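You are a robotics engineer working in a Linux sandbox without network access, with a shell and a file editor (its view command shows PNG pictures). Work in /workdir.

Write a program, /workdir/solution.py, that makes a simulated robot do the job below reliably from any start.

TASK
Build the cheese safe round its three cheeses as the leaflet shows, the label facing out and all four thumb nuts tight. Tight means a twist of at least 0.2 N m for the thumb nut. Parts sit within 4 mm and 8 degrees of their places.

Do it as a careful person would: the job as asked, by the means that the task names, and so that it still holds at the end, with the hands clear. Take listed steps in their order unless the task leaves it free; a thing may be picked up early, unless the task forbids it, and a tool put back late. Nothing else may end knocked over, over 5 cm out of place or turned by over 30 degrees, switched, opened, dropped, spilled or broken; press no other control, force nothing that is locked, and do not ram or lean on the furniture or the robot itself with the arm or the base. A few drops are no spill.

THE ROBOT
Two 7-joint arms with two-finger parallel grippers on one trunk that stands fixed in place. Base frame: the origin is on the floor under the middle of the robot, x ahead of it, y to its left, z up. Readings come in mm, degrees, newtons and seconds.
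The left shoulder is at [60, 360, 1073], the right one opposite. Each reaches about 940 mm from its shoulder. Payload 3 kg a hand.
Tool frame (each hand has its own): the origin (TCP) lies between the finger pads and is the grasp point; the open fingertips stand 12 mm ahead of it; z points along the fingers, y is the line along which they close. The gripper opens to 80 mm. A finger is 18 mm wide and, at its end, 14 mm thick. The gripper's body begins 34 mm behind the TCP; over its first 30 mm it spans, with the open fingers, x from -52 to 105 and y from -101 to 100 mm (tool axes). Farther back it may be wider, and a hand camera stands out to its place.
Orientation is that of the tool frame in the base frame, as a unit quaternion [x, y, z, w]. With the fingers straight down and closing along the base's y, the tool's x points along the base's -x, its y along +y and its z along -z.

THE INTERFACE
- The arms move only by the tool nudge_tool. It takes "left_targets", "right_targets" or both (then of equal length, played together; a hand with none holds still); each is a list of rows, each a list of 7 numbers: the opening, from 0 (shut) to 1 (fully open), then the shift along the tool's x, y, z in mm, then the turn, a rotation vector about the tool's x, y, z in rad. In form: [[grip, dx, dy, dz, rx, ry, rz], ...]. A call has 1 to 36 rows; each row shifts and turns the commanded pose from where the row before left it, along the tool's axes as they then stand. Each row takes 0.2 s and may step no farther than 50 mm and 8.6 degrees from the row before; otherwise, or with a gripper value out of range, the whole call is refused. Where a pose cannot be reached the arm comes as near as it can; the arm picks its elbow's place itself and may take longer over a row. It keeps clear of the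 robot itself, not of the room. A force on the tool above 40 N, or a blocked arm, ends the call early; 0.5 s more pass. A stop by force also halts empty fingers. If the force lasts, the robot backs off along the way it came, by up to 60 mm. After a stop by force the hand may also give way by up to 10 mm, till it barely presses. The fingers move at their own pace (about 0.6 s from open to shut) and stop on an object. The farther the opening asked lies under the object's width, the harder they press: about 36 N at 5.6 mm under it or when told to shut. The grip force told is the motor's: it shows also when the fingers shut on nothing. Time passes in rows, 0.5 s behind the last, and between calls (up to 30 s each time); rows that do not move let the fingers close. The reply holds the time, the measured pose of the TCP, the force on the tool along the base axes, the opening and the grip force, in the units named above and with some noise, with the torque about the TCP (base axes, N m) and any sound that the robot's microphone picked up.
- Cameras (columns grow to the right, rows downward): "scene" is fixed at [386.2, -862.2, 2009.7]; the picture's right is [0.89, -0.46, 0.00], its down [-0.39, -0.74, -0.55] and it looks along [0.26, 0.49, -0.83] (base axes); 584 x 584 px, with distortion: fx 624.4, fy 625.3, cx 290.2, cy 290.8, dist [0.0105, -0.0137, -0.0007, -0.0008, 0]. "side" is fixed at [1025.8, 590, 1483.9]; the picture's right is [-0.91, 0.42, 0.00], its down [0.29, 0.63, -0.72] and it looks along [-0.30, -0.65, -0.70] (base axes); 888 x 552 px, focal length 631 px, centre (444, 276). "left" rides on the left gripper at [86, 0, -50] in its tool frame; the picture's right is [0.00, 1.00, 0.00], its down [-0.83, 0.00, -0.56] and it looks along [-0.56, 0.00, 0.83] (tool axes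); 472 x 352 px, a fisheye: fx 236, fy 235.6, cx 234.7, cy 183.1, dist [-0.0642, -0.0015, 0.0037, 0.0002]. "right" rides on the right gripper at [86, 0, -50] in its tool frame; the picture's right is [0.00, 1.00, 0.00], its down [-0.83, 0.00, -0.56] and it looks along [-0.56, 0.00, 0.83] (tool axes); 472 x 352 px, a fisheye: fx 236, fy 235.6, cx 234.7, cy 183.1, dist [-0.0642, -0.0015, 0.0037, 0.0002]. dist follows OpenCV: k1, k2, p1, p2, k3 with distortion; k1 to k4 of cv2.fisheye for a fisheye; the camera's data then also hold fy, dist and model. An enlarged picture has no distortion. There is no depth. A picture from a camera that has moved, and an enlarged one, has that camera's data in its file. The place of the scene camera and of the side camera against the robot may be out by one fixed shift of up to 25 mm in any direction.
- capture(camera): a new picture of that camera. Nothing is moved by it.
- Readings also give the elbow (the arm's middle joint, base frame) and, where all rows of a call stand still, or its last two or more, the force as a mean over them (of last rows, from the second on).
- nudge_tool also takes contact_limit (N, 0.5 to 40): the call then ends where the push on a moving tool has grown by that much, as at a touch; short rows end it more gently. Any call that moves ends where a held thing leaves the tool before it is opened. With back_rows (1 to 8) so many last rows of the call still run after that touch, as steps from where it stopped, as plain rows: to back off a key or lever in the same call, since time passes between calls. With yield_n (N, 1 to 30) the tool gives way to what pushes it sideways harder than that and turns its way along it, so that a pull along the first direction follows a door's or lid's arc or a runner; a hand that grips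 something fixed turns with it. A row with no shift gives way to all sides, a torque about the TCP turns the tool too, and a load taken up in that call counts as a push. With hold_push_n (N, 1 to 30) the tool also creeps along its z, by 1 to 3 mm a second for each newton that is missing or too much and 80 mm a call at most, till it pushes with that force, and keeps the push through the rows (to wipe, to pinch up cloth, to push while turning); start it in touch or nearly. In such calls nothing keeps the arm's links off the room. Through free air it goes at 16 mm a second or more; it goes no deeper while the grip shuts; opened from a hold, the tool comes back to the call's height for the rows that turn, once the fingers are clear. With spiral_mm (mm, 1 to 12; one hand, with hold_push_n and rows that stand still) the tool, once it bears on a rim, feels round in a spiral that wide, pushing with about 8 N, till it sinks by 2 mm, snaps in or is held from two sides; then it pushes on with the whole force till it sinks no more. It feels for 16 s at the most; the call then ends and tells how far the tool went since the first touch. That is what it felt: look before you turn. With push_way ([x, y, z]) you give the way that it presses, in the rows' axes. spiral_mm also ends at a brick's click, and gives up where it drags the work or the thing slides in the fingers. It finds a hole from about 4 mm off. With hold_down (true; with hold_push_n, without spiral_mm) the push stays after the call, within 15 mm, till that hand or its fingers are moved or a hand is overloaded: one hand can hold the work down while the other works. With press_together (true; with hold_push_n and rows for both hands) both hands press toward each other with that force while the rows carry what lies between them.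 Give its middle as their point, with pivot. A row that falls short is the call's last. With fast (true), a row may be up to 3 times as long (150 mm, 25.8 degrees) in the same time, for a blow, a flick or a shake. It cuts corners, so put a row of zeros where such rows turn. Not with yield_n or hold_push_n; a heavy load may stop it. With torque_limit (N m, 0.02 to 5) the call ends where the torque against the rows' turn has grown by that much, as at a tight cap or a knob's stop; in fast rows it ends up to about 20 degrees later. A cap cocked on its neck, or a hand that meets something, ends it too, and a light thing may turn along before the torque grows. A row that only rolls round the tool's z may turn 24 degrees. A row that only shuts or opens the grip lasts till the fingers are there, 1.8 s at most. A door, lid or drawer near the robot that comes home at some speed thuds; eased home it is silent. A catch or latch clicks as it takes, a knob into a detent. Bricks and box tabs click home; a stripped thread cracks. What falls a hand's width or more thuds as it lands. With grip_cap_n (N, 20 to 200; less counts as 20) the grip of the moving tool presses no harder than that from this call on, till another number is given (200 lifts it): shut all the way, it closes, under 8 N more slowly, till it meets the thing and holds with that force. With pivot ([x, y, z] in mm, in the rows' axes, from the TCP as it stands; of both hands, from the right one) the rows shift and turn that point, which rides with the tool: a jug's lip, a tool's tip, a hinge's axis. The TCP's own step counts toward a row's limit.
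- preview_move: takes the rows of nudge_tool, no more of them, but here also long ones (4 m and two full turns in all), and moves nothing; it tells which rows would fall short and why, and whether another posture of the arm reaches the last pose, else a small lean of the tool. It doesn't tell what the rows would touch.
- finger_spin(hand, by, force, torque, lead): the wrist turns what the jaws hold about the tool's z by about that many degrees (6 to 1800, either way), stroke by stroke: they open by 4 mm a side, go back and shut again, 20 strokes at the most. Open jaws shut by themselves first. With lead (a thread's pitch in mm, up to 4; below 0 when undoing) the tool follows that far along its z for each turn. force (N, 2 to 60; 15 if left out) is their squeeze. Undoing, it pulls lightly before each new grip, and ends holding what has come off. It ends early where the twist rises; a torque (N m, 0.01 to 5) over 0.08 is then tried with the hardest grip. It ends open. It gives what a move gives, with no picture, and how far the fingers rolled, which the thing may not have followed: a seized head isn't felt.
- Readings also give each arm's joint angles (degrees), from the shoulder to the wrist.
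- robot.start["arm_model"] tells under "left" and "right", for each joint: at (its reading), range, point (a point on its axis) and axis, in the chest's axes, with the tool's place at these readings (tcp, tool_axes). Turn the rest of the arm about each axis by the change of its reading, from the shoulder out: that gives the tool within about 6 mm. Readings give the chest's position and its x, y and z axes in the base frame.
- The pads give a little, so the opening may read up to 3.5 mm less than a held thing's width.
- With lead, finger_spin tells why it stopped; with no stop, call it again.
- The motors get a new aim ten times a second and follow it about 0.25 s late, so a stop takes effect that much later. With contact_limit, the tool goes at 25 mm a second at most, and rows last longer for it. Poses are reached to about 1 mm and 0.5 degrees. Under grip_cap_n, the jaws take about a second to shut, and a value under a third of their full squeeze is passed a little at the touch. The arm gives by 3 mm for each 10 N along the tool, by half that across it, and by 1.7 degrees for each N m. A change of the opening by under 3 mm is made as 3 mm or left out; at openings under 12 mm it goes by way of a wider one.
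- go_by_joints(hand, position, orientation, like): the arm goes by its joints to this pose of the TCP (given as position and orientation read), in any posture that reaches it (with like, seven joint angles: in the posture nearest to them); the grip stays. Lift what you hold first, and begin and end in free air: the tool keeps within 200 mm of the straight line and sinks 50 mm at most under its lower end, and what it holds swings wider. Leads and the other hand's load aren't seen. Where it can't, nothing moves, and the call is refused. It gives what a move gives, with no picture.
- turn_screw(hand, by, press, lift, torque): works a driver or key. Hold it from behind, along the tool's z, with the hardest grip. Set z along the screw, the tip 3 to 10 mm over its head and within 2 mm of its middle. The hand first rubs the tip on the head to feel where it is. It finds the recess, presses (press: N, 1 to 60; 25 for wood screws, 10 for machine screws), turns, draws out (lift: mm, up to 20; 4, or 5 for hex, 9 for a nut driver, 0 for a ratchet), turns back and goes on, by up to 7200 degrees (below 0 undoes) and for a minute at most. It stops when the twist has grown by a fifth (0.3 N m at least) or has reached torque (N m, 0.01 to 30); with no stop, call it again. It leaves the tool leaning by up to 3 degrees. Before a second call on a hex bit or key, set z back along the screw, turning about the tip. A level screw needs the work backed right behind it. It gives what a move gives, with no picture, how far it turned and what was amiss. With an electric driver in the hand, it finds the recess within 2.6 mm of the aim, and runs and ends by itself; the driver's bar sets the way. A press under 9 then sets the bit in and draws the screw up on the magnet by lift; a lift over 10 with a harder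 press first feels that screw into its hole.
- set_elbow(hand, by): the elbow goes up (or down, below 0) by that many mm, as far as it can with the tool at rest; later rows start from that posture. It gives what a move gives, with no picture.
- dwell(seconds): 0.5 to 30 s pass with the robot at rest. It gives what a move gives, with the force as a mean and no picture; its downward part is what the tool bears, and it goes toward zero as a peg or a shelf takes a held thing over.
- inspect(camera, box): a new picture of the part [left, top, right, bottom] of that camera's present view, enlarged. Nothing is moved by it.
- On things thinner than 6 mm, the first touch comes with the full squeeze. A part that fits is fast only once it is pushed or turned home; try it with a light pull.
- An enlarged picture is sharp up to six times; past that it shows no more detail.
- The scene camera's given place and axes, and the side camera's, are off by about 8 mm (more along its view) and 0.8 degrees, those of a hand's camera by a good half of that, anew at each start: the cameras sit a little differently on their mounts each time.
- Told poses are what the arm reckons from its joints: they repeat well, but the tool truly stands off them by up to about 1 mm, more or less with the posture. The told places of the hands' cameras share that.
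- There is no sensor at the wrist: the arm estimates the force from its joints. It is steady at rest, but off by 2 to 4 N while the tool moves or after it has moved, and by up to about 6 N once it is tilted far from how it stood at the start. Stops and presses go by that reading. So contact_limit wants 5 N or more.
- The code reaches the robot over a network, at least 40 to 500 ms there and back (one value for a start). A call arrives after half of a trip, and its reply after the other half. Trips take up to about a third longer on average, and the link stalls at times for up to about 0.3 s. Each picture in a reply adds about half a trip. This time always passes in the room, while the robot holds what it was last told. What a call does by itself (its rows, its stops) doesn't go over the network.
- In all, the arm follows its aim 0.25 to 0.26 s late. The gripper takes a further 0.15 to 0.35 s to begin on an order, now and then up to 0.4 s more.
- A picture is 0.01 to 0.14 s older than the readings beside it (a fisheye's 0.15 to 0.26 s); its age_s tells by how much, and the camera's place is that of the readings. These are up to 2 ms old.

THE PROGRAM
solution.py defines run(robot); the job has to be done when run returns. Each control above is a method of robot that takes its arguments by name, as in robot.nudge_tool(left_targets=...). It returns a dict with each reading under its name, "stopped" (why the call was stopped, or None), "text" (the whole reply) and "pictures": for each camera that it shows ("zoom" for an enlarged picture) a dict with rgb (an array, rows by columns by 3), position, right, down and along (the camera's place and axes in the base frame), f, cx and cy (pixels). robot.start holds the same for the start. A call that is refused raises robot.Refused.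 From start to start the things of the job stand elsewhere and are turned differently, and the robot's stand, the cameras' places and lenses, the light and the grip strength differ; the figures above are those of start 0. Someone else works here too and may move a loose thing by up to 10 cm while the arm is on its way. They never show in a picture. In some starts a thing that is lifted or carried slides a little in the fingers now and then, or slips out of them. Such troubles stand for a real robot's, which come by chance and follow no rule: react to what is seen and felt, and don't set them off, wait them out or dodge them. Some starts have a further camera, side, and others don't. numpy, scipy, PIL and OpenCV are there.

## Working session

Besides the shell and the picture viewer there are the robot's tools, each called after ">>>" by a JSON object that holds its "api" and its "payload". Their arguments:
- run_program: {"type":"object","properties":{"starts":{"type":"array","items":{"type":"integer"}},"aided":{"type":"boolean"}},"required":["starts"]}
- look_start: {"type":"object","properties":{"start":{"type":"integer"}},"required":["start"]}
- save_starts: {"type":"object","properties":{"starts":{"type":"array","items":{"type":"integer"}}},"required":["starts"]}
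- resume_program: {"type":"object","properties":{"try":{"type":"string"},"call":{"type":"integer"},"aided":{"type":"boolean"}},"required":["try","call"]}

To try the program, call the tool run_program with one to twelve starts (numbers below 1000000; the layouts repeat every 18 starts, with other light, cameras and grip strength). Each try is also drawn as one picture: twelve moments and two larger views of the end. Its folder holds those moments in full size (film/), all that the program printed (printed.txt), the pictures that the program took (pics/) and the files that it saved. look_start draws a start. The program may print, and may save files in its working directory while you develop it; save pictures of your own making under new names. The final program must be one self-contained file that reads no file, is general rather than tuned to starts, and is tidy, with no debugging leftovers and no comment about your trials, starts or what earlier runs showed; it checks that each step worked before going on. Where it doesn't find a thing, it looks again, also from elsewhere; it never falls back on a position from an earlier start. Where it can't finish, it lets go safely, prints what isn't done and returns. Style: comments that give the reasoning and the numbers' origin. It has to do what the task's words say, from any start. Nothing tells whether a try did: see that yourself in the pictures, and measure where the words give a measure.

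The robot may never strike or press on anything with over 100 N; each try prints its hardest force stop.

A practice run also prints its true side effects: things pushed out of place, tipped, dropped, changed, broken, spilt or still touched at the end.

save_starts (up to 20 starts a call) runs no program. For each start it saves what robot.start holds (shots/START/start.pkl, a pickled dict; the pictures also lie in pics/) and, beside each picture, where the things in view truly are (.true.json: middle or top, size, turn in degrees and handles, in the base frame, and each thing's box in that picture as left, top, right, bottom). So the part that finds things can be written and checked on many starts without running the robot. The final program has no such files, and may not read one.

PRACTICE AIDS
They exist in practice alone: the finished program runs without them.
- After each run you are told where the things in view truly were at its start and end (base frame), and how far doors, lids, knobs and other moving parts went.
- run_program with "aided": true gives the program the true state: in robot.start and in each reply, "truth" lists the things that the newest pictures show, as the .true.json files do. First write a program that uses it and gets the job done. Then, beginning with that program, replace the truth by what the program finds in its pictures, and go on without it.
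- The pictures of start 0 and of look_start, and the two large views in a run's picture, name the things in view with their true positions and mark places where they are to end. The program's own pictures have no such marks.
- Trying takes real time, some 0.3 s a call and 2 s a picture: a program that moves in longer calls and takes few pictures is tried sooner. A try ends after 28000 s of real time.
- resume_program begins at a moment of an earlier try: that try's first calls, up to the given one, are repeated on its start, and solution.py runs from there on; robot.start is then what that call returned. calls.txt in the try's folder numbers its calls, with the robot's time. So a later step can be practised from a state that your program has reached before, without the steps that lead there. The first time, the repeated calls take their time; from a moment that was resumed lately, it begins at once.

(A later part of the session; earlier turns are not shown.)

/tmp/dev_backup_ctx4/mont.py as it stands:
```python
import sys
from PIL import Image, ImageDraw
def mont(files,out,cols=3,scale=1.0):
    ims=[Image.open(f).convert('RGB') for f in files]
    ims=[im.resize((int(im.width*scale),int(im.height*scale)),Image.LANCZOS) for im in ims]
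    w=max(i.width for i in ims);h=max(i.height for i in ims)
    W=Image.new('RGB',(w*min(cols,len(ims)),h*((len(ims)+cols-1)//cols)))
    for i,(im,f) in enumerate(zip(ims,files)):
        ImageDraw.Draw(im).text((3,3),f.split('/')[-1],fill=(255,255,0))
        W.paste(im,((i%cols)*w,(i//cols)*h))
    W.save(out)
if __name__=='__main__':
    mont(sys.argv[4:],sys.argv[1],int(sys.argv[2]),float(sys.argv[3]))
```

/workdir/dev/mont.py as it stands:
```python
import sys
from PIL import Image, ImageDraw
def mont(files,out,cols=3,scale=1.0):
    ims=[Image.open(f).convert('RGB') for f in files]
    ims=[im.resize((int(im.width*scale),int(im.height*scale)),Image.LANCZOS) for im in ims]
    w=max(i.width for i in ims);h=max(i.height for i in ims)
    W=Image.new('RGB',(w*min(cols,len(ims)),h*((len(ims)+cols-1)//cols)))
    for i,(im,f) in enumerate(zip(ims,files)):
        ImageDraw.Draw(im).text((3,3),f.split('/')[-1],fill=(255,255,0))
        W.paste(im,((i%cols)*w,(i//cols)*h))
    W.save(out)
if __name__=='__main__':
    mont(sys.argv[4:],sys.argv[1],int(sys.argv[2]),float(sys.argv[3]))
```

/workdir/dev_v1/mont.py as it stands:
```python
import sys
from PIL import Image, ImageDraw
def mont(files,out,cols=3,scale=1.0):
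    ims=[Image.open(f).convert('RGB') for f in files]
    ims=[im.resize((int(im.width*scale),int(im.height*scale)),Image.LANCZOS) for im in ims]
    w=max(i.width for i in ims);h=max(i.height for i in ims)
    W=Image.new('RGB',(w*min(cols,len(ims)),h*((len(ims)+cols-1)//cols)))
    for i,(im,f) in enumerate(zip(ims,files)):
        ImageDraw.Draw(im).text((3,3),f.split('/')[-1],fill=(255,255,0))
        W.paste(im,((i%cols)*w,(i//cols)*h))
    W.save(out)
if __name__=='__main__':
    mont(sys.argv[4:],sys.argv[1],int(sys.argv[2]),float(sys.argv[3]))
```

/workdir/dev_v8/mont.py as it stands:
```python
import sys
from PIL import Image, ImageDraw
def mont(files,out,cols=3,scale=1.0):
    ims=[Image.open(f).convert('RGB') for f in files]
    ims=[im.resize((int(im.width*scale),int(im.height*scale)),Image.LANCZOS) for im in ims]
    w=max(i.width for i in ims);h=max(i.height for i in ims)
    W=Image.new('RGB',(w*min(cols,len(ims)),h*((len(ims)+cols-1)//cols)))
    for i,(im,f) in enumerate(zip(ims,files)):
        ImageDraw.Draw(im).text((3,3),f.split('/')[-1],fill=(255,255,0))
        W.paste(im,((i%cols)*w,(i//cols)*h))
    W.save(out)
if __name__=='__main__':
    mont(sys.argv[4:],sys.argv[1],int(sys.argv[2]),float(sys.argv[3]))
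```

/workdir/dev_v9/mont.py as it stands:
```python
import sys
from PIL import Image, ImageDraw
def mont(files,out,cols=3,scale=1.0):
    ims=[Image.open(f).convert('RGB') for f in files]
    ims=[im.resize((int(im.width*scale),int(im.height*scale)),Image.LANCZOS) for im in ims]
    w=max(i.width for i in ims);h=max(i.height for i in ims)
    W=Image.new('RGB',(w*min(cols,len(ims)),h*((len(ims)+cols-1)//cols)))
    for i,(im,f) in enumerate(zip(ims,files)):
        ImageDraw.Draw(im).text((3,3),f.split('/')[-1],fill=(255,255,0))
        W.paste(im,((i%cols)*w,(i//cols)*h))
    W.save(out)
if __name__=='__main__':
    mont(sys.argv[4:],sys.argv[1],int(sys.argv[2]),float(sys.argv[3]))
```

```bash
cd /workdir; cat dev/vision.py
```

```text
# ----------------------------------------------------------------------------
# Pictures, and fitting the parts' edges to them
# ----------------------------------------------------------------------------

def nominal_mount():
    """The hand camera's frame (right, down, along) in the tool frame."""
    c, s = np.cos(np.radians(34.2)), np.sin(np.radians(34.2))
    return frame((86, 0, -50), np.array([[0, 1, 0], [-c, 0, -s], [-s, 0, c]]).T)


def spread(x, y, z, rx, ry, rz):
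    """Standard deviations of a step, given in mm and degrees."""
    return np.r_[x, y, z, np.radians([rx, ry, rz])]


# How far a pose may be from the guess. A standing thing is free in its plane;
# a held one can sink and swing between the pads (tool axes).
STANDING = spread(10, 10, 0.3, 0.1, 0.1, 10)
STANDING_ROUND = spread(10, 10, 0.3, 0.1, 0.1, 0.01)
PROPPED = spread(10, 10, 6, 6, 6, 10)
LEANING = spread(4, 4, 4, 4, 4, 4)
GRIPPED = spread(0.4, 0.5, 4, 0.4, 5, 0.4)
SWUNG = spread(0.1, 0.5, 0.1, 0.4, 5, 0.4)
SEATED = spread(3, 3, 3, 1, 1, 3)
GRIPPED_ROUND = spread(2, 0.7, 3, 0.5, 3, 0.01)
SUNK = spread(0.01, 0.7, 3, 0.01, 0.01, 0.01)   # of a nut the fingers leave too little in view to tell more
ACROSS_PADS = spread(0.01, 0.7, 0.01, 0.8, 0.01, 0.5)
IN_SOCKET = spread(3, 3, 0.5, 0.1, 0.1, 2)
HELD_OUT = spread(10, 1.5, 6, 0.7, 5, 0.7)      # a panel in the other hand, in its own axes
UNBOUND = spread(20, 20, 10, 2, 2, 10)
MOUNT_ERROR = spread(5, 5, 5, 0.6, 0.6, 0.6)        # as the robot's description gives it
ARM_ERROR = spread(0.3, 0.3, 0.3, 0.06, 0.06, 0.06)  # told against true pose, view by view


def told_pose(picture):
    return frame(picture["position"], np.column_stack([picture["right"], picture["down"], picture["along"]]))


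class Camera:
    def __init__(self, hand, picture, tool):
        self.hand = hand
        self.lens = {key: value for key, value in picture.items() if key != "rgb"}
        self.told_mount = inverse(tool) @ told_pose(picture)
        self.mount = nominal_mount()    # the true one, once calibrated
        self.table_tone = None      # the table's colour in it, as a white balance


def to_pixels(lens, points):
    """Project points that are given in the camera's frame."""
    x, y, z = points.T
    if lens.get("model") == "fisheye":
        radius = np.maximum(np.hypot(x, y), 1e-9)
        angle = np.minimum(np.arctan2(radius, z), 1.6)
        scale = angle * np.polyval(np.r_[np.array(lens["dist"])[::-1], 1.0], angle ** 2) / radius
    else:
        scale = 1 / np.maximum(z, 1e-3)
    return np.column_stack([lens["cx"] + lens["f"] * scale * x,
                            lens["cy"] + lens.get("fy", lens["f"]) * scale * y])


def blocked(eye, points, boxes):
    """Which lines of sight from the eye to the points pass through one of the boxes?"""
    if not len(boxes) or not len(points):
        return np.zeros(len(points), bool)
    rays = points - eye
    rays = np.where(np.abs(rays) < 1e-9, 1e-9, rays)[:, None]
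    a, b = (boxes[:, 0] - eye) / rays, (boxes[:, 1] - eye) / rays
    enter, leave = np.minimum(a, b).max(2), np.maximum(a, b).min(2)
    return ((enter < leave) & (enter < 1) & (leave > 0)).any(1)


def grown(boxes, by):
    return boxes + np.array([[-by], [by]])


class View:
    """One picture of a hand camera. The arm creeps by half a millimetre after
    a move, so the tool's pose is taken from the picture's own data."""

    def __init__(self, picture, camera, opening):
        self.lens = {key: value for key, value in picture.items() if key != "rgb"}
        self.rgb = cv2.GaussianBlur(picture["rgb"].astype(np.float32), (0, 0), 0.7)
        self.camera, self.tool = camera, told_pose(picture) @ inverse(camera.told_mount)
        self.error = np.eye(4)      # how far the tool truly stood off its told pose
        boxes = hand_boxes(opening)
        self.fingers = grown(np.r_[boxes[:1], boxes[-6:]], 1.0)

    def eye(self):
        return self.tool @ self.error @ self.camera.mount

    def seen_pose(self, part):
        """The part's pose in the camera's frame."""
        if part.hand == self.camera.hand:
            return inverse(self.camera.mount) @ part.pose
        return inverse(self.eye()) @ part.pose

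    def shows(self, points):
        """Which points (camera frame) lie in the picture and clear of the hand?"""
        pixels = to_pixels(self.lens, points)
        height, width = self.rgb.shape[:2]
        good = (points[:, 2] > 5) & (pixels > 3).all(1) & (pixels < (width - 4, height - 4)).all(1)
        # The lens gives a round picture, 60 degrees to each side.
        good &= points[:, 2] > np.cos(np.radians(57)) * np.linalg.norm(points, axis=1)
        mount = self.camera.mount
        good[good] = ~blocked(mount[:3, 3], apply(mount, points[good]), self.fingers)
        return good

    def usable(self, pixels):
        """Which pixels show the room rather than the hand or the lens's black corners?"""
        mask = np.zeros(self.rgb.shape[:2], np.uint8)
        mask[3:-3, 3:-3] = 1
        if self.lens.get("model") == "fisheye":
            rows, columns = np.indices(mask.shape)
            mask &= np.hypot(columns - self.lens["cx"], rows - self.lens["cy"]) < 0.93 * self.lens["f"]
        for low, high in self.fingers:
            seen = apply(inverse(self.camera.mount), lattice(low, high, 12))
            outline = to_pixels(self.lens, seen[seen[:, 2] > 8]).astype(np.int32)
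            cv2.fillConvexPoly(mask, cv2.convexHull(outline), 0)
        pixels = pixels.astype(np.float32)
        return cv2.remap(mask, pixels[..., 0], pixels[..., 1], cv2.INTER_NEAREST)

    def colours(self, pixels):
        pixels = np.asarray(pixels, np.float32)
        return cv2.remap(self.rgb, pixels[..., 0], pixels[..., 1], cv2.INTER_LINEAR,
                         borderMode=cv2.BORDER_REPLICATE)


def step_jacobian(points, gradients):
    """How gradient . point changes with a small step of the points' frame."""
    return np.hstack([gradients, np.cross(points, gradients)])


class Trace:
    """The edge points of one part that one view can show, and how strong an
    edge the picture has at each distance across them."""

    def __init__(self, view, part, others, reach):
        self.view, self.part = view, part
        pose = view.seen_pose(part)
        eye = inverse(pose)[:3, 3]
        points, directions = part.shape.seen_from(eye)
        keep = view.shows(apply(pose, points))
        keep[keep] = ~blocked(eye, points[keep], grown(part.shape.boxes, -0.35))
        for other in others:
            if other is not part and keep.any():
                into = inverse(view.seen_pose(other))
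                keep[keep] = ~blocked(into[:3, 3], apply(into @ pose, points[keep]), other.shape.bulk)
        rays = points - eye
        keep &= np.linalg.norm(np.cross(rays, directions), axis=1) > 0.2 * np.linalg.norm(rays, axis=1)
        self.points, directions = points[keep], directions[keep]
        self.count = len(self.points)
        if not self.count:
            return
        seen = apply(pose, self.points)
        self.pixels = to_pixels(view.lens, seen)
        tangents = to_pixels(view.lens, apply(pose, self.points + 0.1 * directions)) - self.pixels
        tangents /= np.linalg.norm(tangents, axis=1)[:, None]
        self.normals = tangents[:, ::-1] * (1, -1)
        self.scale = view.lens["f"] / np.linalg.norm(seen, axis=1)      # pixels per mm
        width = int(min(reach * np.median(self.scale), 90)) + 3
        self.pitch = 0.5 if width < 25 else 1.0
        offsets = np.arange(-width, width + 0.1, self.pitch)
        across = self.pixels[:, None] + offsets[None, :, None] * self.normals[:, None]
        profile = sum(view.colours(across + k * tangents[:, None]) for k in (-1.5, 0, 1.5)) / 3
        # Contrast per pixel against the brightness there, so that shade and exposure don't count.
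        change = np.linalg.norm(profile[:, 2:] - profile[:, :-2], axis=2) / (2 * self.pitch)
        self.strength = change / (np.linalg.norm(profile[:, 1:-1], axis=2) + 30)
        self.offsets = offsets[1:-1]

    def pick_edges(self, reach):
        """Take the likeliest edge within about `reach` mm of each point."""
        s, rows = self.strength, np.arange(self.count)
        peak = np.zeros_like(s)
        peak[:, 1:-1] = (s[:, 1:-1] >= s[:, 2:]) & (s[:, 1:-1] > s[:, :-2])
        self.window = np.maximum(reach * self.scale, 1.5)
        nearness = np.exp(-(self.offsets / self.window[:, None]) ** 2)
        best = np.argmax(peak * np.sqrt(s) * nearness, 1).clip(1, s.shape[1] - 2)
        before, at, after = s[rows, best - 1], s[rows, best], s[rows, best + 1]
        offset = self.offsets[best] + 0.5 * self.pitch * (before - after) / np.minimum(before - 2 * at + after, -1e-9)
        self.weight = peak[rows, best] * np.clip((at - 0.008) / 0.03, 0, 1)
        self.found = self.pixels + offset.clip(-99, 99)[:, None] * self.normals

    def linearise(self):
        """Misfit in pixels, and its change with steps of the part, the mount and the tool."""
        view, part = self.view, self.part
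        pose = view.seen_pose(part)
        seen = apply(pose, self.points)
        pixels = to_pixels(view.lens, seen)
        gradients = np.column_stack([((to_pixels(view.lens, seen + 0.01 * axis) - pixels) * self.normals).sum(1)
                                     for axis in np.eye(3)]) / 0.01
        mount = view.camera.mount
        in_tool = step_jacobian(apply(mount, seen), gradients @ mount[:3, :3].T)
        if part.hand == view.camera.hand:
            by_part, by_tool = in_tool, 0 * in_tool
        else:
            into = inverse(step_axes(part, part.pose)) @ part.pose @ inverse(pose)
            by_part, by_tool = step_jacobian(apply(into, seen), gradients @ into[:3, :3].T), -in_tool
        misfit = ((pixels - self.found) * self.normals).sum(1)
        return misfit, by_part, -step_jacobian(seen, gradients), by_tool


def step_axes(part, pose):
    """Steps of a held part are taken in the tool's axes, those of others in level axes that turn with them."""
    return np.eye(4) if part.hand else placed(*apply(pose, part.shape.middle)[:2], pose[2, 3], yaw_of(pose))


def stepped(part, pose, step):
    axes = step_axes(part, pose)
    return axes @ from_step(step) @ inverse(axes) @ pose


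def solve(traces, priors, calibrate=False):
    """Robust least squares over the parts' poses, each view's arm error and,
    on request, the cameras' mounts. priors: {part: (guess, spread)}."""
    views = list(dict.fromkeys(t.view for t in traces))
    cameras = list(dict.fromkeys(v.camera for v in views)) if calibrate else []
    from_several_places = any(gap(view.tool, views[0].tool)[0] > 3 for view in views)
    unknowns = list(priors) + (views if from_several_places else []) + cameras
    slot = {u: slice(6 * i, 6 * i + 6) for i, u in enumerate(unknowns)}
    for _ in range(4):
        normal, right = np.zeros((6 * len(unknowns),) * 2), np.zeros(6 * len(unknowns))
        for unknown, s in slot.items():
            if unknown in priors:
                guess, sigma = priors[unknown]
                axes = step_axes(unknown, guess)
                off = inverse(axes) @ unknown.pose @ inverse(guess) @ axes
            elif unknown in views:
                off, sigma = unknown.error, ARM_ERROR
            else:
                off, sigma = inverse(nominal_mount()) @ unknown.mount, MOUNT_ERROR
            normal[s, s] += np.diag(sigma ** -2)
            right[s] -= to_step(off) / sigma ** 2
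        for trace in traces:
            misfit, *jacobians = trace.linearise()
            # Neighbouring points share their errors, so each counts as rather uncertain.
            noise = np.hypot(0.5, 0.4 * trace.scale)
            weight = trace.weight / (noise ** 2 * (1 + (2.5 * misfit / trace.window) ** 2) ** 2)
            blocks = [(slot[u], j) for u, j in zip((trace.part, trace.view.camera, trace.view), jacobians) if u in slot]
            for s, j in blocks:
                right[s] -= j.T @ (weight * misfit)
                for t, k in blocks:
                    normal[s, t] += j.T @ (weight[:, None] * k)
        step = np.linalg.solve(normal, right)
        for unknown, s in slot.items():
            if unknown in priors:
                unknown.pose = stepped(unknown, unknown.pose, step[s])
            elif unknown in views:
                unknown.error = unknown.error @ from_step(step[s])
            else:
                unknown.mount = unknown.mount @ from_step(step[s])


def traces_of(views, parts, others, reach):
    traces = [Trace(view, part, others, 2 * reach) for view in views for part in parts]
    traces = [t for t in traces if t.count >= 8]
    for trace in traces:
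        trace.pick_edges(reach)
    return traces


def snap(part, views, others, sigma, reach):
    """Try a grid of steps in the part's three freest directions and take the
    one that lays most of its edges on edges of the pictures."""
    traces = traces_of(views, [part], others, reach)
    if not traces:
        return
    by_part = [t.linearise()[1] for t in traces]
    motion = np.sqrt(np.mean(np.vstack([j / t.scale[:, None] for j, t in zip(by_part, traces)]) ** 2, 0))
    free = np.argsort(-motion * sigma)[:3]
    limit = np.minimum(0.7 * reach / np.maximum(motion[free], 1e-9), 2.5 * sigma[free])
    counts = np.clip(np.ceil(9 * limit * motion[free] / (0.7 * reach)), 0, 9).astype(int)
    grid = np.stack(np.meshgrid(*[np.linspace(-m, m, 2 * n + 1) for m, n in zip(limit, counts)]), -1).reshape(-1, 3)
    score, total = np.zeros(len(grid)), 0
    for trace, jacobian in zip(traces, by_part):
        some = slice(None, None, 1 + trace.count // 250)
        blur = max(1, int(0.1 * reach * np.median(trace.scale) / trace.pitch))
        strength = trace.strength[some] / (trace.strength[some] + 0.04)
        strength = cv2.blur(cv2.dilate(strength, np.ones((1, 2 * (blur // 2) + 1))), (2 * blur + 1, 1))
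        index = (grid @ jacobian[some][:, free].T - trace.offsets[0]) / trace.pitch
        index = np.rint(index).astype(int).clip(0, strength.shape[1] - 1)
        score += strength[np.arange(len(strength)), index].sum(1)
        total += len(strength)
    step = np.zeros(6)
    step[free] = grid[np.argmax(score / total - 0.01 * ((grid / limit) ** 2).sum(1))]
    part.pose = stepped(part, part.pose, step)


def support(traces, part):
    """The share of the part's visible edge points that lie on an edge of the pictures."""
    hits = [t.weight * (np.abs(t.linearise()[0]) < np.maximum(0.5 * t.scale, 0.7)) for t in traces if t.part is part]
    return float(np.mean(np.concatenate(hits))) if hits else 0.0


FROM_AFAR = (3, 2, 1.2, 0.8, 0.6)   # mm within which edges are taken, round by round, after a rough guess


def fit(views, freedoms, others=(), reach=6.0, widths=(1.5, 0.8, 0.6)):
    """Fit parts ({part: spread}) that lie within `reach` mm of their poses. Returns each part's support."""
    others = list(dict.fromkeys([*others, *freedoms]))
    priors = {part: (part.pose, sigma) for part, sigma in freedoms.items()}
    for part, sigma in freedoms.items():
        for width in (reach, reach / 3):
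            if width >= 2:
                snap(part, views, others, sigma, width)
    for width in widths:
        traces = traces_of(views, freedoms, others, width)
        solve(traces, priors)
    return {part: support(traces, part) for part in freedoms}


def fit_held(view, part, sigma, others):
    """Fit a part in the fingers. It may have sunk and swung since the last look, so several
    guesses are tried; the one that it hasn't moved wins a close call. Returns the support."""
    last, best, most = part.pose, part.pose, 0.0
    for swing in (0, -2, 2, -4, 4, -6, 6, -9, 9) if sigma[4] > 0.01 else (0,):
        for sink in np.arange(0, 15, 3.5) if sigma[2] > 1 else (0,):
            part.pose = shift(z=sink) @ turn("y", swing) @ last
            found = fit([view], {part: sigma}, others, reach=0, widths=(2.5, 1.2, 0.6))[part]
            if found > most + 0.02:
                best, most = part.pose, found
        if most > 0.93:
            break
    part.pose = best
    return most


class EndFace:
    """A panel held by its top rail shows the camera little but one end face, as a narrow
    strip. Edge fitting can't tell there how it has sunk or swung. The shades along
    the strip's middle can: they give the angles of its foot, the rail's joint and its top."""

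    PITCH = 0.05
    ANGLES = np.arange(3.0, 58.0, PITCH)    # from the tool's z, towards the fingers

    def __init__(self, view, panel):
        self.eye, self.pose = view.camera.mount[:3, 3], panel.pose
        self.end = panel.shape.high[0] * np.sign(panel.pose[0, 0])
        eye, angles = apply(inverse(panel.pose), self.eye), np.radians(self.ANGLES)
        rays = np.column_stack([-np.sin(angles), 0 * angles, np.cos(angles)]) @ panel.pose[:3, :3]
        to_end = (self.end - eye[0]) / rays[:, 0]
        lengths = np.maximum(np.where(to_end > 0, to_end, np.inf).clip(0, 190), (PANEL_HEIGHT - eye[2]) / rays[:, 2])
        middle = (eye + rays * lengths[:, None]) * (1, 0, 1)
        pixels = np.array([to_pixels(view.lens, apply(view.seen_pose(panel), middle + (0, y, 0)))
                           for y in np.linspace(-1.2, 1.2, 9)])
        self.shade = np.log(view.colours(pixels).mean(0) + 15)
        self.slope = gaussian_filter1d(self.shade, 3, axis=0, order=1) / self.PITCH

    def angle(self, pose, height):
        x, _, z = apply(pose, (self.end, 0, height)) - self.eye
        return np.degrees(np.arctan2(-x, z))

    def foot(self):
        """Walk down the plain stile to the first change of shade by 15 % that lasts
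        for 0.8 degrees. The lower rail's joint, just before it, is half as wide."""
        start = np.searchsorted(self.ANGLES, self.angle(self.pose, 0) + 11)
        for i in range(start, 20, -1):
            plain = np.median(self.shade[i + 6:i + 50], axis=0)
            if np.linalg.norm(self.shade[i - 16:i] - plain, axis=1).min() > 0.15:
                near = slice(i - 6, i + 8)
                return self.ANGLES[near][np.linalg.norm(self.slope[near], axis=1).argmax()]
        return None

    def measured_pose(self):
        """For each sink the foot's angle gives the swing; the right sink lays the top and the joint on lines."""
        foot = self.foot()
        if foot is None:
            return None
        lines = gaussian_filter1d(np.linalg.norm(self.slope, axis=1), 4)
        best, most = None, 0.0
        for sink in np.arange(-6, 16, 0.1):
            swings = np.array([-15, -5, 0, 5, 15])
            feet = [self.angle(shift(z=sink) @ turn("y", swing) @ self.pose, 0) for swing in swings]
            pose = shift(z=sink) @ turn("y", np.interp(-foot, -np.array(feet), swings)) @ self.pose
            marks = self.angle(pose, PANEL_HEIGHT), self.angle(pose, RAIL)
            score = np.sqrt(np.interp(marks, self.ANGLES, lines)).sum()
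            if score > most:
                best, most = pose, score
        return best

    def moved_since(self, earlier):
        """By how many degrees the top and the joint have moved in the picture; the foot may be hidden."""
        ends = self.angle(self.pose, RAIL) - 1.5, self.angle(self.pose, PANEL_HEIGHT) + 1.5
        rail, shifts = slice(*np.searchsorted(self.ANGLES, ends)), np.arange(-60, 61)
        matches = [(earlier.slope[rail] * np.roll(self.slope, n, 0)[rail]).sum() for n in shifts]
        return self.PITCH * abs(shifts[np.argmax(matches)])


def shows_label(view, panel):
    """The label, 60 mm long, is white on the blue top rail. So on its
    face the rail's middle is at least half as red again as its ends."""
    pose = view.seen_pose(panel)
    side = np.sign(inverse(pose)[1, 3])
    middle, ends = (view.colours(to_pixels(view.lens, apply(pose, points))[None])[0, :, 0].mean()
                    for xs in (range(-24, 25, 3), (-46, -42, -38, 38, 42, 46))
                    for points in [[(x, 3 * side, RAIL + z) for x in xs for z in (4, 7, 10)]])
    return middle > 1.5 * ends


def label_side(view, panel):
    """The sign of y on the panel's labelled face."""
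    return np.sign(inverse(view.seen_pose(panel))[1, 3]) * (1 if shows_label(view, panel) else -1)
```

```bash
cd /workdir; dev/lg 024_start92 12 14 170 | grep -v ' play ' | grep -v 'make_out wide' | cut -c1-190 | head -220
```

```text
[286 584] ===== 12 long panel
[291 596] fit long panel sup 0.88 d [-4.79 -1.02 0.06 -0.01 -0.01 0.45] at [883.51 272.22 748.05 156.11 0.02]
[302 621] fit long panel sup 0.71 d [ 4.39 -1.56 0.73 -0.57 -0.6 0.21] at [ 780.64 -135.21 750.25 89.91 1.12]
[309 632] stopped nudge_tool stopped in row 5 (right hand): the held thing left the tool; the commanded pose is now the measured one
[309 632] PRINT Starting the step again: stopped in row 5 (right hand): the held thing left the tool; the commanded pose is now the measured one.
[326 666] make_out close long panel sup 0.74 middle [ 847.67 -158.91 744.56] yaw 90 tilt 90 up [0. 1. 0.01]
[328 677] fit nut sup 0.84 d [ 1.84 1.33 0.08 -0. 0. 0. ] at [685.05 -13.01 740. 0. 0. ]
[335 687] hold nut sup 0.82 d(tool) [ 0. -0.26 -0.75 -0. -0. -0. ] at [ 0.44 -0.26 14.85 -0. -0.23 -0. ]
[337 690] STOP
[340 693] fit nut sup 0.69 d [-1.92 0.11 0.05 -0. 0. 0. ] at [ 627.76 -83.49 747.96 -120. 0. ]
[342 702] fit nut sup 0.84 d [ 1.82 2.06 0.1 -0. -0. 0. ] at [611.68 0.49 740.11 0. 0. ]
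[349 713] hold nut sup 0.84 d(tool) [ 0. -0.27 -0.6 -0. -0. -0. ] at [ 0.37 -0.27 13.99 -0. -0.02 -0. ]
[354 720] fit nut sup 0.72 d [-0.1 -0.16 0.08 0. -0. 0. ] at [ 617.85 -174.5 747.99 -120. 0. ]
[356 729] fit nut sup 0.89 d [ 1.91 0.65 0.1 0. 0. -0. ] at [700.02 71.57 740.07 -0. 0. ]
[362 739] stopped nudge_tool stopped in row 8 (right hand): the held thing left the tool; the commanded pose is now the measured one
[362 739] PRINT Starting the step again: stopped in row 8 (right hand): the held thing left the tool; the commanded pose is now the measured one.
[377 770] make_out close nut sup 0.89 middle [704.16 -9.51 749.97] yaw -12 tilt 1 up [-0.02 -0. 1. ]
[379 782] fit nut sup 0.96 d [-0.38 0.25 0.11 -0. 0. 0. ] at [ 704.43 -9.28 741.08 -118.71 0. ]
[386 793] hold nut sup 0.95 d(tool) [ 0. -0.45 -0.03 0. -0. 0. ] at [-0.3 -0.45 14.49 0. -0.02 0. ]
[388 797] STOP
[391 800] fit nut sup 0.77 d [-1.53 -0.31 -0. 0. 0. -0. ] at [ 701.53 -169.69 740. 180. 0. ]
[393 810] fit nut sup 0.82 d [ 1.45 1.31 0.11 -0. 0. 0. ] at [593.09 101.53 740.1 0. 0. ]
[400 820] hold nut sup 0.82 d(tool) [ 0. -0.35 -0.53 0. -0. 0. ] at [ 0.17 -0.35 14.06 0. -0. 0. ]
[405 826] fit nut sup 0.93 d [-0.18 0.25 0.08 -0. 0. -0. ] at [610.25 190.18 740.08 -90. 0. ]
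[408 844] STOP
[427 890] make_out close long panel sup 0.94 middle [693.95 46.05 744.15] yaw 22 tilt 90 up [-0. 1. 0.01]
[430 917] STOP
[445 946] make_out close long panel sup 0.93 middle [668.29 56.19 744.17] yaw 22 tilt 90 up [-0. 1. 0.01]
[448 973] STOP
[463 1002] make_out close long panel sup 0.90 middle [621.38 57.16 744.2 ] yaw -180 tilt 90 up [ 0. 1. -0.01]
[466 1029] STOP
[481 1059] make_out close long panel sup 0.85 middle [613.81 54.24 744.41] yaw -16 tilt 90 up [-0. 1. 0.01]
[499 1105] fit long panel sup 0.70 d [-0.95 1.71 0.61 0.67 0.34 0.28] at [ 761.61 -159.02 751.55 -89.88 0.51]
[507 1120] fit long panel right sup 0.75 d [ 0. 0.75 0. -0.02 0. -0.42] at [-45.91 -0.75 114.63 -0.02 -0.1 0.42]
[507 1120] endface foot 17.04999999999995 [ 0. -0. -0.7 -0. -0.19 -0. ] at [-0.71 -0.46 -1. -0.02 -0.29 0.42]
[508 1120] fit base sup 0.64 d [ 1.07 -0.99 0.59 -0.14 0.08 -0.12] at [ 682.45 -430.7 740.59 -95.4 0.15]
[509 1120] fit post top sup 0.97 d [ 1.06 -1.14 0.05 -0. -0. 0.21] at [ 744.44 -530.91 884.64 84.81 0. ]
[510 1120] fit post top sup 1.00 d [-0.11 -0.07 0.2 -0.02 -0. 0.09] at [ 761.2 -342.65 884.79 174.69 0.02]
[513 1126] moved 0.10
[516 1130] moved 0.10
[518 1133] moved 0.05
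[524 1148] fit long panel sup 0.62 d [-1.35 0.51 1.24 -0.06 0.22 0.23] at [ 752.77 -435.99 761.83 -95.17 0.23]
[524 1148] ===== 13 short panel
[529 1159] fit short panel sup 0.46 d [-7.3 -3.58 -0.14 0.01 0.03 2.8 ] at [844.03 179.08 747.79 158.32 0.03]
[532 1162] fit short panel sup 0.48 d [ 4.29 0.28 0.12 -0.01 -0.02 0.82] at [839.94 180.4 747.91 159.13 0.02]
[534 1165] STOP
[535 1166] PRINT Starting the step again: the fingers met something on their way round the short panel.
[542 1175] fit short panel sup 0.30 d [-2.7 -4.43 -0.06 0.01 0.01 1. ] at [844.03 183.58 747.85 160.13 0.01]
[542 1175] PRINT Starting the step again: the short panel isn't where it was.
[558 1207] make_out close short panel sup 0.49 middle [848.7 208.14 823.32] yaw 154 tilt 41 up [-0. 0.66 0.75]
[564 1221] make_out close short panel sup 0.69 middle [840.47 191.38 809.59] yaw 154 tilt 7 up [0. 0.12 0.99]
[564 1221] EXC Traceback (most recent call last):
[564 1221] PRINT 
```

```bash
cd /workdir; ls runs/024_start92/ov | tail -12; ls runs/024_start92 ; python3 /tmp/mont.py 024_start92 420 529 532 542 564; cat /tmp/mont.py
```

```text
0481_found_long.jpg
0499_long.jpg
0507_long.jpg
0508_base.jpg
0509_post.jpg
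0510_post.jpg
0524_long.jpg
0529_short.jpg
0532_short.jpg
0542_short.jpg
0558_found_short.jpg
0564_found_short.jpg
calls.txt
ck00.pkl
ck01.pkl
ck02.pkl
ck03.pkl
ck04.pkl
ck05.pkl
ck06.pkl
ck07.pkl
ck08.pkl
ck09.pkl
ck10.pkl
ck11.pkl
ck12.pkl
ck13.pkl
film
film.png
log.txt
ov
pics
printed.txt
record.pkl
solution.py
import sys
from PIL import Image
run=sys.argv[1]; H=int(sys.argv[2]); fs=sys.argv[3:]
import glob
ims=[Image.open(sorted(glob.glob(f'/workdir/runs/{run}/ov/{int(f):04d}_*.jpg'))[0]) for f in fs]
W=1500
ims=[i.resize((int(i.width*H/i.height),H)) for i in ims]
out=Image.new('RGB',(W,H*8))
x=y=0
for i in ims:
    if x+i.width>W: x=0;y+=H
    out.paste(i,(x,y)); x+=i.width
out.crop((0,0,W,y+H)).save('/tmp/a.png')
```

```bash
cd /workdir; cat dev/finder.py
```

```text
# ----------------------------------------------------------------------------
# Finding parts whose places are not known
# ----------------------------------------------------------------------------

# Tone and its spread for each material, measured against the table's tone in
# the same camera, which cancels that camera's colour cast and brightness.
COLOURS = {
    "table": ((0.0, 0.0, 0.0), (0.07, 0.07, 0.9)),
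    "wood": ((0.35, -0.19, -0.03), (0.07, 0.1, 0.4)),
    "pale wood": ((0.27, -0.07, 0.36), (0.08, 0.09, 0.4)),
    "cream": ((0.14, 0.11, 0.47), (0.08, 0.08, 0.35)),
    "blue": ((-0.15, 0.31, 0.0), (0.13, 0.15, 0.5)),
    "brass": ((0.32, -0.85, 0.0), (0.2, 0.4, 0.9)),
    "white": ((0.12, 0.19, 0.62), (0.09, 0.1, 0.3)),
    "grey": ((0.11, 0.21, -0.05), (0.07, 0.08, 0.3)),
    "orange": ((0.45, -0.36, 0.26), (0.09, 0.11, 0.3)),
    "dark": ((0.11, 0.24, -0.6), (0.08, 0.1, 0.35)),
}


def tone(rgb):
    """Red against green, blue against green, and green, as logarithms."""
    red, green, blue = np.moveaxis(np.log(rgb + 4), -1, 0)
    return np.stack([red - green, blue - green, green], -1)


def learn_table_tone(view):
    """The table's tone is the commonest one where the table lies in the picture."""
    seen = apply(inverse(view.eye()), lattice((*TABLE_AREA[0], TABLE), (*TABLE_AREA[1], TABLE), 12))
    tones = tone(view.colours(to_pixels(view.lens, seen[view.shows(seen)])[None])[0])
    alike = np.linalg.norm(tones[:, None, :2] - tones[None, ::10, :2], axis=2) < 0.04
    view.camera.table_tone = np.median(tones[alike[:, alike.sum(0).argmax()]], 0)


def likeness(view, rgb, colour):
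    middle, width = COLOURS[colour]
    # In a bright picture the colour's red may lie beyond what the sensor can show.
    red, blue, green = view.camera.table_tone + middle
    expected = tone(np.minimum(np.exp(green + np.array([red, 0, blue])) - 4, 245))
    return np.exp(-0.5 * (((tone(rgb) - expected) / width) ** 2).sum(-1))


class Overhead:
    """All views laid onto one level plane. What lies in that plane agrees
    between them; what lies above or below it smears."""

    def __init__(self, views, height, low, high, pitch, colour):
        xs, ys = np.arange(low[0], high[0], pitch), np.arange(low[1], high[1], pitch)
        self.grid = np.stack(np.meshgrid(xs, ys, height, indexing="ij"), -1)[:, :, 0]
        size = self.grid.shape[:2]
        total, self.colour, self.edges = np.full(size, 1e-9), np.zeros(size), np.zeros((8, *size))
        for view in views:
            seen = apply(inverse(view.eye()), self.grid.reshape(-1, 3))
            pixels = to_pixels(view.lens, seen).reshape(*size, 2)
            distance = np.linalg.norm(seen, axis=1).reshape(size)
            # Near and steep views count most.
            weight = view.usable(pixels) * (seen[:, 2].reshape(size) > 5) * (view.eye()[2, 3] - height) / distance ** 4
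            weight *= view.lens["f"] * 1e6
            if weight.max() <= 0:
                continue
            rgb = view.colours(pixels)
            shades = cv2.GaussianBlur(np.log(rgb + 15), (0, 0), 0.7)
            by_x, by_y = np.gradient(shades, axis=(0, 1))
            for k, angle in enumerate(np.arange(8) * np.pi / 8):
                across = np.linalg.norm(by_x * np.cos(angle) + by_y * np.sin(angle), axis=2)
                along = np.linalg.norm(by_y * np.cos(angle) - by_x * np.sin(angle), axis=2)
                strength = np.maximum(across - along, 0)
                self.edges[k] += weight * cv2.dilate(strength / (strength + 0.06), np.ones((2, 2)))
            self.colour += weight * np.sqrt(likeness(view, rgb, colour))
            total += weight
        self.colour, self.edges = (self.colour / total) ** 2, self.edges / total


def top_face(shape, attitude):
    """Height, inner points, rim points and rim headings of the face that a part shows from above."""
    height = shape.top + attitude[2, 3] if tilt_of(attitude) < 1 else apply(attitude, shape.hull)[:, 2].max()
    if shape.is_round:
        headings = np.arange(24) * np.pi / 12
        rim = shape.high[0] * np.column_stack([np.cos(headings), np.sin(headings)])
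        return height, np.vstack([0.7 * rim, 0.35 * rim[::2]]), rim, headings
    points, directions = shape.seen_from(1000 * attitude[2, :3])
    points, directions = apply(attitude, points), directions @ attitude[:3, :3].T
    inner = apply(attitude, skin_of(grown(shape.boxes, -2.0), spacing=4.0))
    inner = inner[np.abs(inner[:, 2] + 2 - height) < 0.5, :2]
    inner = inner[np.linalg.norm(inner, axis=1) >= shape.bore]
    level = np.flatnonzero((np.abs(points[:, 2] - height) < 0.5) & (np.abs(directions[:, 2]) < 0.1))
    level = level[::1 + len(level) // 120]
    headings = np.arctan2(directions[level, 1], directions[level, 0]) + np.pi / 2
    return height, inner[np.linspace(0, len(inner) - 1, 41).astype(int)], points[level, :2], headings


def candidates(views, shape, low, high, count, attitude=np.eye(4)):
    """Likely poses within an area, with their scores, best first: the part's colour inside
    its top face, edges along that face's rim, and other colours round it and in its bore."""
    height, inner, rim, headings = top_face(shape, attitude)
    half = np.abs(rim).max(0)
    radius, pitch = np.linalg.norm(half), 3.0 if half.min() > 30 else 2.0
    ring = along_edges(rectangle(*(half + 7), 0), half.sum() / 8)[0][:, :2]
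    border = int((radius + 12) / pitch) + 1
    plane = Overhead(views, TABLE + height, np.subtract(low, border * pitch), np.add(high, border * pitch),
                     pitch, shape.colour)
    width = plane.colour.shape[1]
    colour, edges = plane.colour.ravel(), plane.edges.reshape(8, -1)
    core = 2 * int(half.min() / pitch) + 1
    cells = np.argwhere(cv2.blur(plane.colour, (core, core))[border:-border, border:-border] > 0.15) + border
    cells = cells @ (width, 1)
    yaws = [0.0] if shape.is_round else np.arange(0, shape.period, min(np.degrees(2 * pitch / radius), 10))
    hollow = 1 - colour[cells] if shape.bore else 1.0

    def at(points, yaw, among):
        return among[:, None] + np.rint(points @ turn("z", yaw)[:2, :2].T / pitch).astype(int) @ (width, 1)

    scores = np.zeros((len(yaws), len(cells)))
    for row, yaw in zip(scores, yaws):
        filled = hollow * colour[at(inner, yaw, cells)].mean(1) * (1 - 0.8 * colour[at(ring, yaw, cells)].mean(1))
        best = np.argsort(-filled)[:1500]
        bins = np.rint((headings + np.radians(yaw)) * 8 / np.pi).astype(int) % 8
        row[best] = filled[best] * edges[bins, at(rim, yaw, cells[best])].mean(1) ** 2
    found, places = [], plane.grid.reshape(-1, 3)[cells, :2]
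    while len(found) < count and scores.size and scores.max() > 0.003:
        row, column = np.unravel_index(scores.argmax(), scores.shape)
        pose = placed(*places[column], TABLE, yaws[row])
        found.append((pose @ attitude, scores[row, column]))
        scores[:, (np.abs((places - places[column]) @ pose[:2, :2]) < 0.8 * half + 8).all(1)] = 0
    return found


class Stencil:
    """Scores poses of a panel by its colour alone: that has to show along the middle of its frame,
    and neither on the gauze nor outside. This finds it from farther off than its edges do."""

    def __init__(self, shape, views):
        rings = [along_edges(rectangle(shape.high[0] - x, PANEL_HEIGHT / 2 - z, 0), 16)[0]
                 for x, z in ((10, 7), (27, 21), (-7, -7))]
        self.points = np.vstack(rings)[:, [0, 2, 1]] + shape.middle
        self.weights = np.concatenate([np.full(len(ring), weight / len(ring))
                                       for ring, weight in zip(rings, (1, -0.5, -0.5))])
        self.maps = {view: cv2.GaussianBlur(np.sqrt(likeness(view, view.rgb, shape.colour)), (0, 0), 1.5)
                     * view.usable(np.indices(view.rgb.shape[1::-1]).T) for view in views}

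    def shades(self, points):
        """For each view, how much of the colour it shows at the points."""
        shades = []
        for view, image in self.maps.items():
            pixels = np.rint(to_pixels(view.lens, apply(inverse(view.eye()), points.reshape(-1, 3)))).astype(int)
            shades.append(image[tuple(pixels[:, ::-1].clip(0, np.array(image.shape) - 1).T)])
        return np.reshape(shades, (-1, *points.shape[:-1]))

    def refined(self, pose):
        """Climb to the best pose nearby, by ever smaller random steps (mm and degrees). Returns it and its score."""
        middle, random = frame(self.points.mean(0)), np.random.default_rng(0)
        for size in (7, 6, 5, 4, 3, 2.5, 2, 1.5, 1, 1):
            steps = np.vstack([np.zeros(6), random.normal(size=(300, 6)) * spread(*[size] * 6)])
            turns = Rotation.from_rotvec(steps[:, 3:]).as_matrix()
            points = apply(pose @ middle, (self.points - middle[:3, 3]) @ turns.swapaxes(1, 2) + steps[:, None, :3])
            scores = np.sort(self.shades(points) @ self.weights, 0)[-3:].mean(0)    # of the three best views
            pose = pose @ middle @ from_step(steps[np.argsort(scores)[-8:]].mean(0)) @ inverse(middle)
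        return pose, scores.max()


def panel_places(shape, views, area, others):
    """Likely poses of a panel at any lean, with their scores. The room over the area is cut into cubes of 6 mm,
    each as solid as three views agree on the panel's colour there, and the stencil is tried all over it."""
    stencil, pitch, border = Stencil(shape, views), 6, 20
    low = np.r_[np.subtract(area[0], border * pitch), TABLE - 2 * pitch]
    size = np.r_[np.subtract(area[1], area[0]) // pitch + 2 * border, 42].astype(int)
    cubes = low + pitch * np.moveaxis(np.indices(size), 0, -1)
    solid = np.sort(stencil.shades(cubes), 0)[-3:].mean(0) ** 2
    for other in others:
        solid[tuple(np.rint((apply(other.pose, other.shape.skin) - low) / pitch).astype(int).clip(0, size - 1).T)] = 0
    solid, cubes, strides = solid.ravel(), cubes.reshape(-1, 3), (size[1] * size[2], size[2], 1)
    feet = np.arange(solid.size).reshape(size)[border:-border, border:-border, 2:9:2].ravel()     # up to 36 mm high
    found, places = [], []
    for lean, yaw in product(range(0, 91, 15), range(0, 360, 10)):
        attitude = shape.resting(turn("z", yaw) @ turn("x", lean))
        offsets = np.rint(apply(attitude, stencil.points) / pitch).astype(int) @ strides
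        some = feet[np.argpartition(-solid[feet[:, None] + offsets[stencil.weights > 0][::3]].sum(1), 100)[:100]]
        scores = solid[some[:, None] + offsets] @ stencil.weights
        found += [(frame(cubes[some[i]]) @ attitude, scores[i]) for i in np.argsort(-scores)[:5]]
    for pose, _ in sorted(found, key=lambda pair: -pair[1]):
        if len(places) < 6 and all(np.linalg.norm(apply(pose - other, shape.middle)) > 25 for other in places):
            places.append(pose)
    return [stencil.refined(pose) for pose in places]


def nearest_turn(pose, yaw, period):
    """The same placing of a part that repeats every `period` degrees, turned as near to `yaw` as it can be."""
    return pose @ turn("z", period * round(wrap(yaw - yaw_of(pose)) / period))


def sighting(view, part):
    """The edges of a board in the view of a camera that may sit far off its told place."""
    best, best_support = None, 0.72
    # A camera that sits higher or lower sees the board smaller or larger.
    for lift in (0, -6, 6, -12, 12, -18, 18):
        for pose, _ in candidates([view], part.shape, part.place[:2] - 50, part.place[:2] + 50, 1, shift(z=lift)):
            seen = Part(part.kind, nearest_turn(pose, yaw_of(part.pose), 180))
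            found = fit([view], {seen: UNBOUND}, reach=6, widths=FROM_AFAR)[seen]
            if found > best_support:
                best, best_support = traces_of([view], [seen], [], 0.6)[0], found
                best.part = part
        if best_support > 0.86:
            break
    return best


def calibrate(traces):
    """Find how the cameras sit on the hands from sightings of the base and the
    roof. Returns the sightings that agree with each other."""
    traces = list(traces)
    while traces:
        priors = {t.part: (t.part.pose, STANDING) for t in traces}
        for window in (300, 30, 3):
            for trace in traces:
                trace.window = window
            solve(traces, priors, calibrate=True)
        worst = max(traces, key=lambda t: np.linalg.norm(t.view.error[:3, 3]))
        if np.linalg.norm(worst.view.error[:3, 3]) < 1.0:    # the arm itself errs by up to 1 mm
            break
        traces.remove(worst)
    return traces


def best_views(part, views, count=3):
    """The views that show the part largest."""
    def size(view):
        seen = apply(view.seen_pose(part), part.shape.skin[::5])
        return (view.shows(seen) * view.lens["f"] ** 0.5 / np.linalg.norm(seen, axis=1) ** 2).sum()
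    return sorted(views, key=size)[-count:]


def overlaps(part, others):
    """Does it take up room that others have? The box round a turned body has empty corners, 0.3 radii deep; the
    lie of a part that has toppled or is propped up is known to about 4 mm. The base is solid only under its recess."""
    shape = part.shape
    depth = 1 + 0.3 * shape.high[0] if shape.is_round else 4.0 if tilt_of(part.pose) > 3 else 2.5
    spared = 6 if isinstance(shape, FlatPanel) else 0   # points where it leans on something
    for other in others:
        for points, inset in (other.shape.skin, 0), (other.shape.core, 3):
            solid = points[points[:, 2] < FLOOR - 2] if other.kind == "base" else points
            distances = box_distances(apply(inverse(part.pose) @ other.pose, solid), shape.bulk)
            if other.kind != "stand" and (distances < inset - depth).sum() > spared:
                return True
    return False


def ground_at(place, others):
    """The height of the highest flat thing at a place."""
    heights = [TABLE]
    for other in others:
        spot = apply(inverse(other.pose), place)[:2]
        heights += [other.place[2] + (STAND_FLOOR if other.kind == "stand" else high[2])
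                    for low, high in other.shape.boxes if ((low[:2] < spot) & (spot < high[:2])).all()]
    return max(heights)


def ways_to_rest(guess, others):
    """Poses in which a part may rest about there, level or propped up by something, each with its freedom.
    A loose fit finds edges more easily, so it comes with a margin by which it has to be better."""
    shape, yaw, ground = guess.shape, yaw_of(guess.pose), ground_at(guess.middle, others)
    if isinstance(shape, FlatPanel):    # its lean is roughly known
        poses = [guess.pose, raised(guess.pose, TABLE - apply(guess.pose, shape.hull)[:, 2].min())]
        if tilt_of(guess.pose) < 15:
            poses.append(placed(*guess.middle[:2], TABLE, yaw))
        if tilt_of(guess.pose) > 60 and guess.kind == "short panel":    # it is easily mistaken by a quarter turn
            poses.append(guess.pose @ frame(shape.middle) @ turn("y", 90) @ frame(-shape.middle))
        return [(pose, LEANING, 0) for pose in poses]
    if shape.is_round:
        level = [np.eye(4)] + [turn("x", 180)] * (guess.kind != "washed cheese")    # which looks alike either way up
        propped = [np.eye(4)] + [turn("z", heading) @ turn("x", 100) for heading in range(0, 360, 30)]
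    else:
        quarters = 4 if shape.bore else 1       # a post's grooves are easily mistaken
        level = [turn("z", 90 * quarter) @ turn("x", 90 * guess.has_fallen) for quarter in range(quarters)]
        propped = [turn(axis, degrees) @ lie for lie in level[:2] for axis in "xy" for degrees in (-20, -8, 8, 20)]
    # Over the base, a part may also have dropped into its seat or be caught on the rods.
    seats = TABLE + np.array([FLOOR, EAVES, ROD_TOP - 6, ROD_TOP]) if max(ground, guess.place[2]) > TABLE + 15 else []
    if guess.kind in PANELS:    # it can't stand on anything high
        ground, seats = min(ground, TABLE + DECK), []
    return [(placed(*guess.middle[:2], height, yaw) @ shape.resting(attitude), sigma, margin)
            for attitudes, heights, sigma, margin in ((level, {TABLE, ground, *seats}, STANDING, 0),
                                                      (propped, {TABLE, ground}, PROPPED, 0.08))
            for attitude, height in product(attitudes, heights)]


def make_out(guess, views, others, cargo):
    """Fit a part in each way in which it may rest. Returns the best fit and its
    support. The cargo is what is built on the part and hides some of it."""
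    shape, fits = guess.shape, []
    reach = 4 if isinstance(shape, FlatPanel) else 8 if shape.is_round else 14
    for pose, sigma, margin in ways_to_rest(guess, others):
        part = Part(guess.kind, pose, shape=shape)
        hiding = others + [Part(each.kind, pose @ each.seat) for each in cargo]
        support = fit(views, {part: sigma}, hiding, reach, FROM_AFAR)[part]
        if apply(part.pose, shape.hull)[:, 2].min() > TABLE - 6 and not overlaps(part, others):
            fits.append((part, support - margin))
    return max(fits, key=lambda found: found[1], default=(guess, 0.0))


def likely_places(part, views, area, others, cargo):
    """Where a missing part may be, standing or toppled, likeliest first."""
    kind = part.kind
    ways = [(SHAPES[kind], np.eye(4))]
    if kind == "post":
        ways.append((TOPPLED[kind], TOPPLED[kind].resting(turn("x", 90))))
    heights = {0, 16, 16 * min(round((part.place[2] - TABLE) / 16), 10)}    # no higher than the rods
    found = [(Part(kind, pose, shape=shape), score) for (shape, attitude), height in product(ways, heights)
             for pose, score in candidates(views, shape, *area, 7, raised(attitude, height))]
    if kind in PANELS:          # these come first; other things score up to about 0.3
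        found += [(Part(kind, pose, shape=TOPPLED[kind]), 1 + score)
                  for pose, score in panel_places(SHAPES[kind], views, area, others) if score > 0.3]
    if not part.has_fallen:     # right below, in its slot or seat, it hardly stands out
        found.append((Part(kind, placed(*part.place, yaw_of(part.pose))), 0.2))
    tried = [other for other in others if other.kind == kind]
    for guess, _ in sorted(found, key=lambda pair: -pair[1])[:24]:
        if not any(np.linalg.norm((guess.middle - other.middle)[:2]) < 10 and guess.shape is other.shape
                   for other in tried):
            tried.append(guess)
            guess, support = make_out(guess, best_views(guess, views), others, cargo)
            if support > 0.4:
                yield guess


def bluntness(views, panel):
    """A panel's two lower corners are cut off by 3 mm: right in them, the colour isn't that of the wood farther in."""
    changes = []
    for view, end in product(views, (-1, 1)):
        pose = view.seen_pose(panel)
        face = 3 * np.sign(inverse(pose)[1, 3])
        pair = apply(pose, [(end * (panel.shape.high[0] - inward), face, inward) for inward in (0.8, 4)])
        if view.shows(pair).all():
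            corner, wood = np.log(view.colours(to_pixels(view.lens, pair)[None])[0] + 15)
            changes.append(np.linalg.norm(corner - wood))
    return np.mean(changes or [0.5])


def oriented(found, last, views):
    """The outline doesn't tell a part's front, so it counts as having turned as little as can be since its
    last pose. A panel that lies has its foot at the blunter corners, a post at the end nearer to where that was."""
    if found.shape is SHAPES[found.kind] or found.kind in PANELS and tilt_of(found.pose) < 60:
        return nearest_turn(found.pose, yaw_of(last), found.shape.period)
    ends = found.pose, found.pose @ shift(z=found.shape.high[2]) @ turn("y", 180)
    if found.kind in PANELS:
        return max(ends, key=lambda end: bluntness(views, Part(found.kind, end)))
    return min(ends, key=lambda end: gap(end, last)[0])
```

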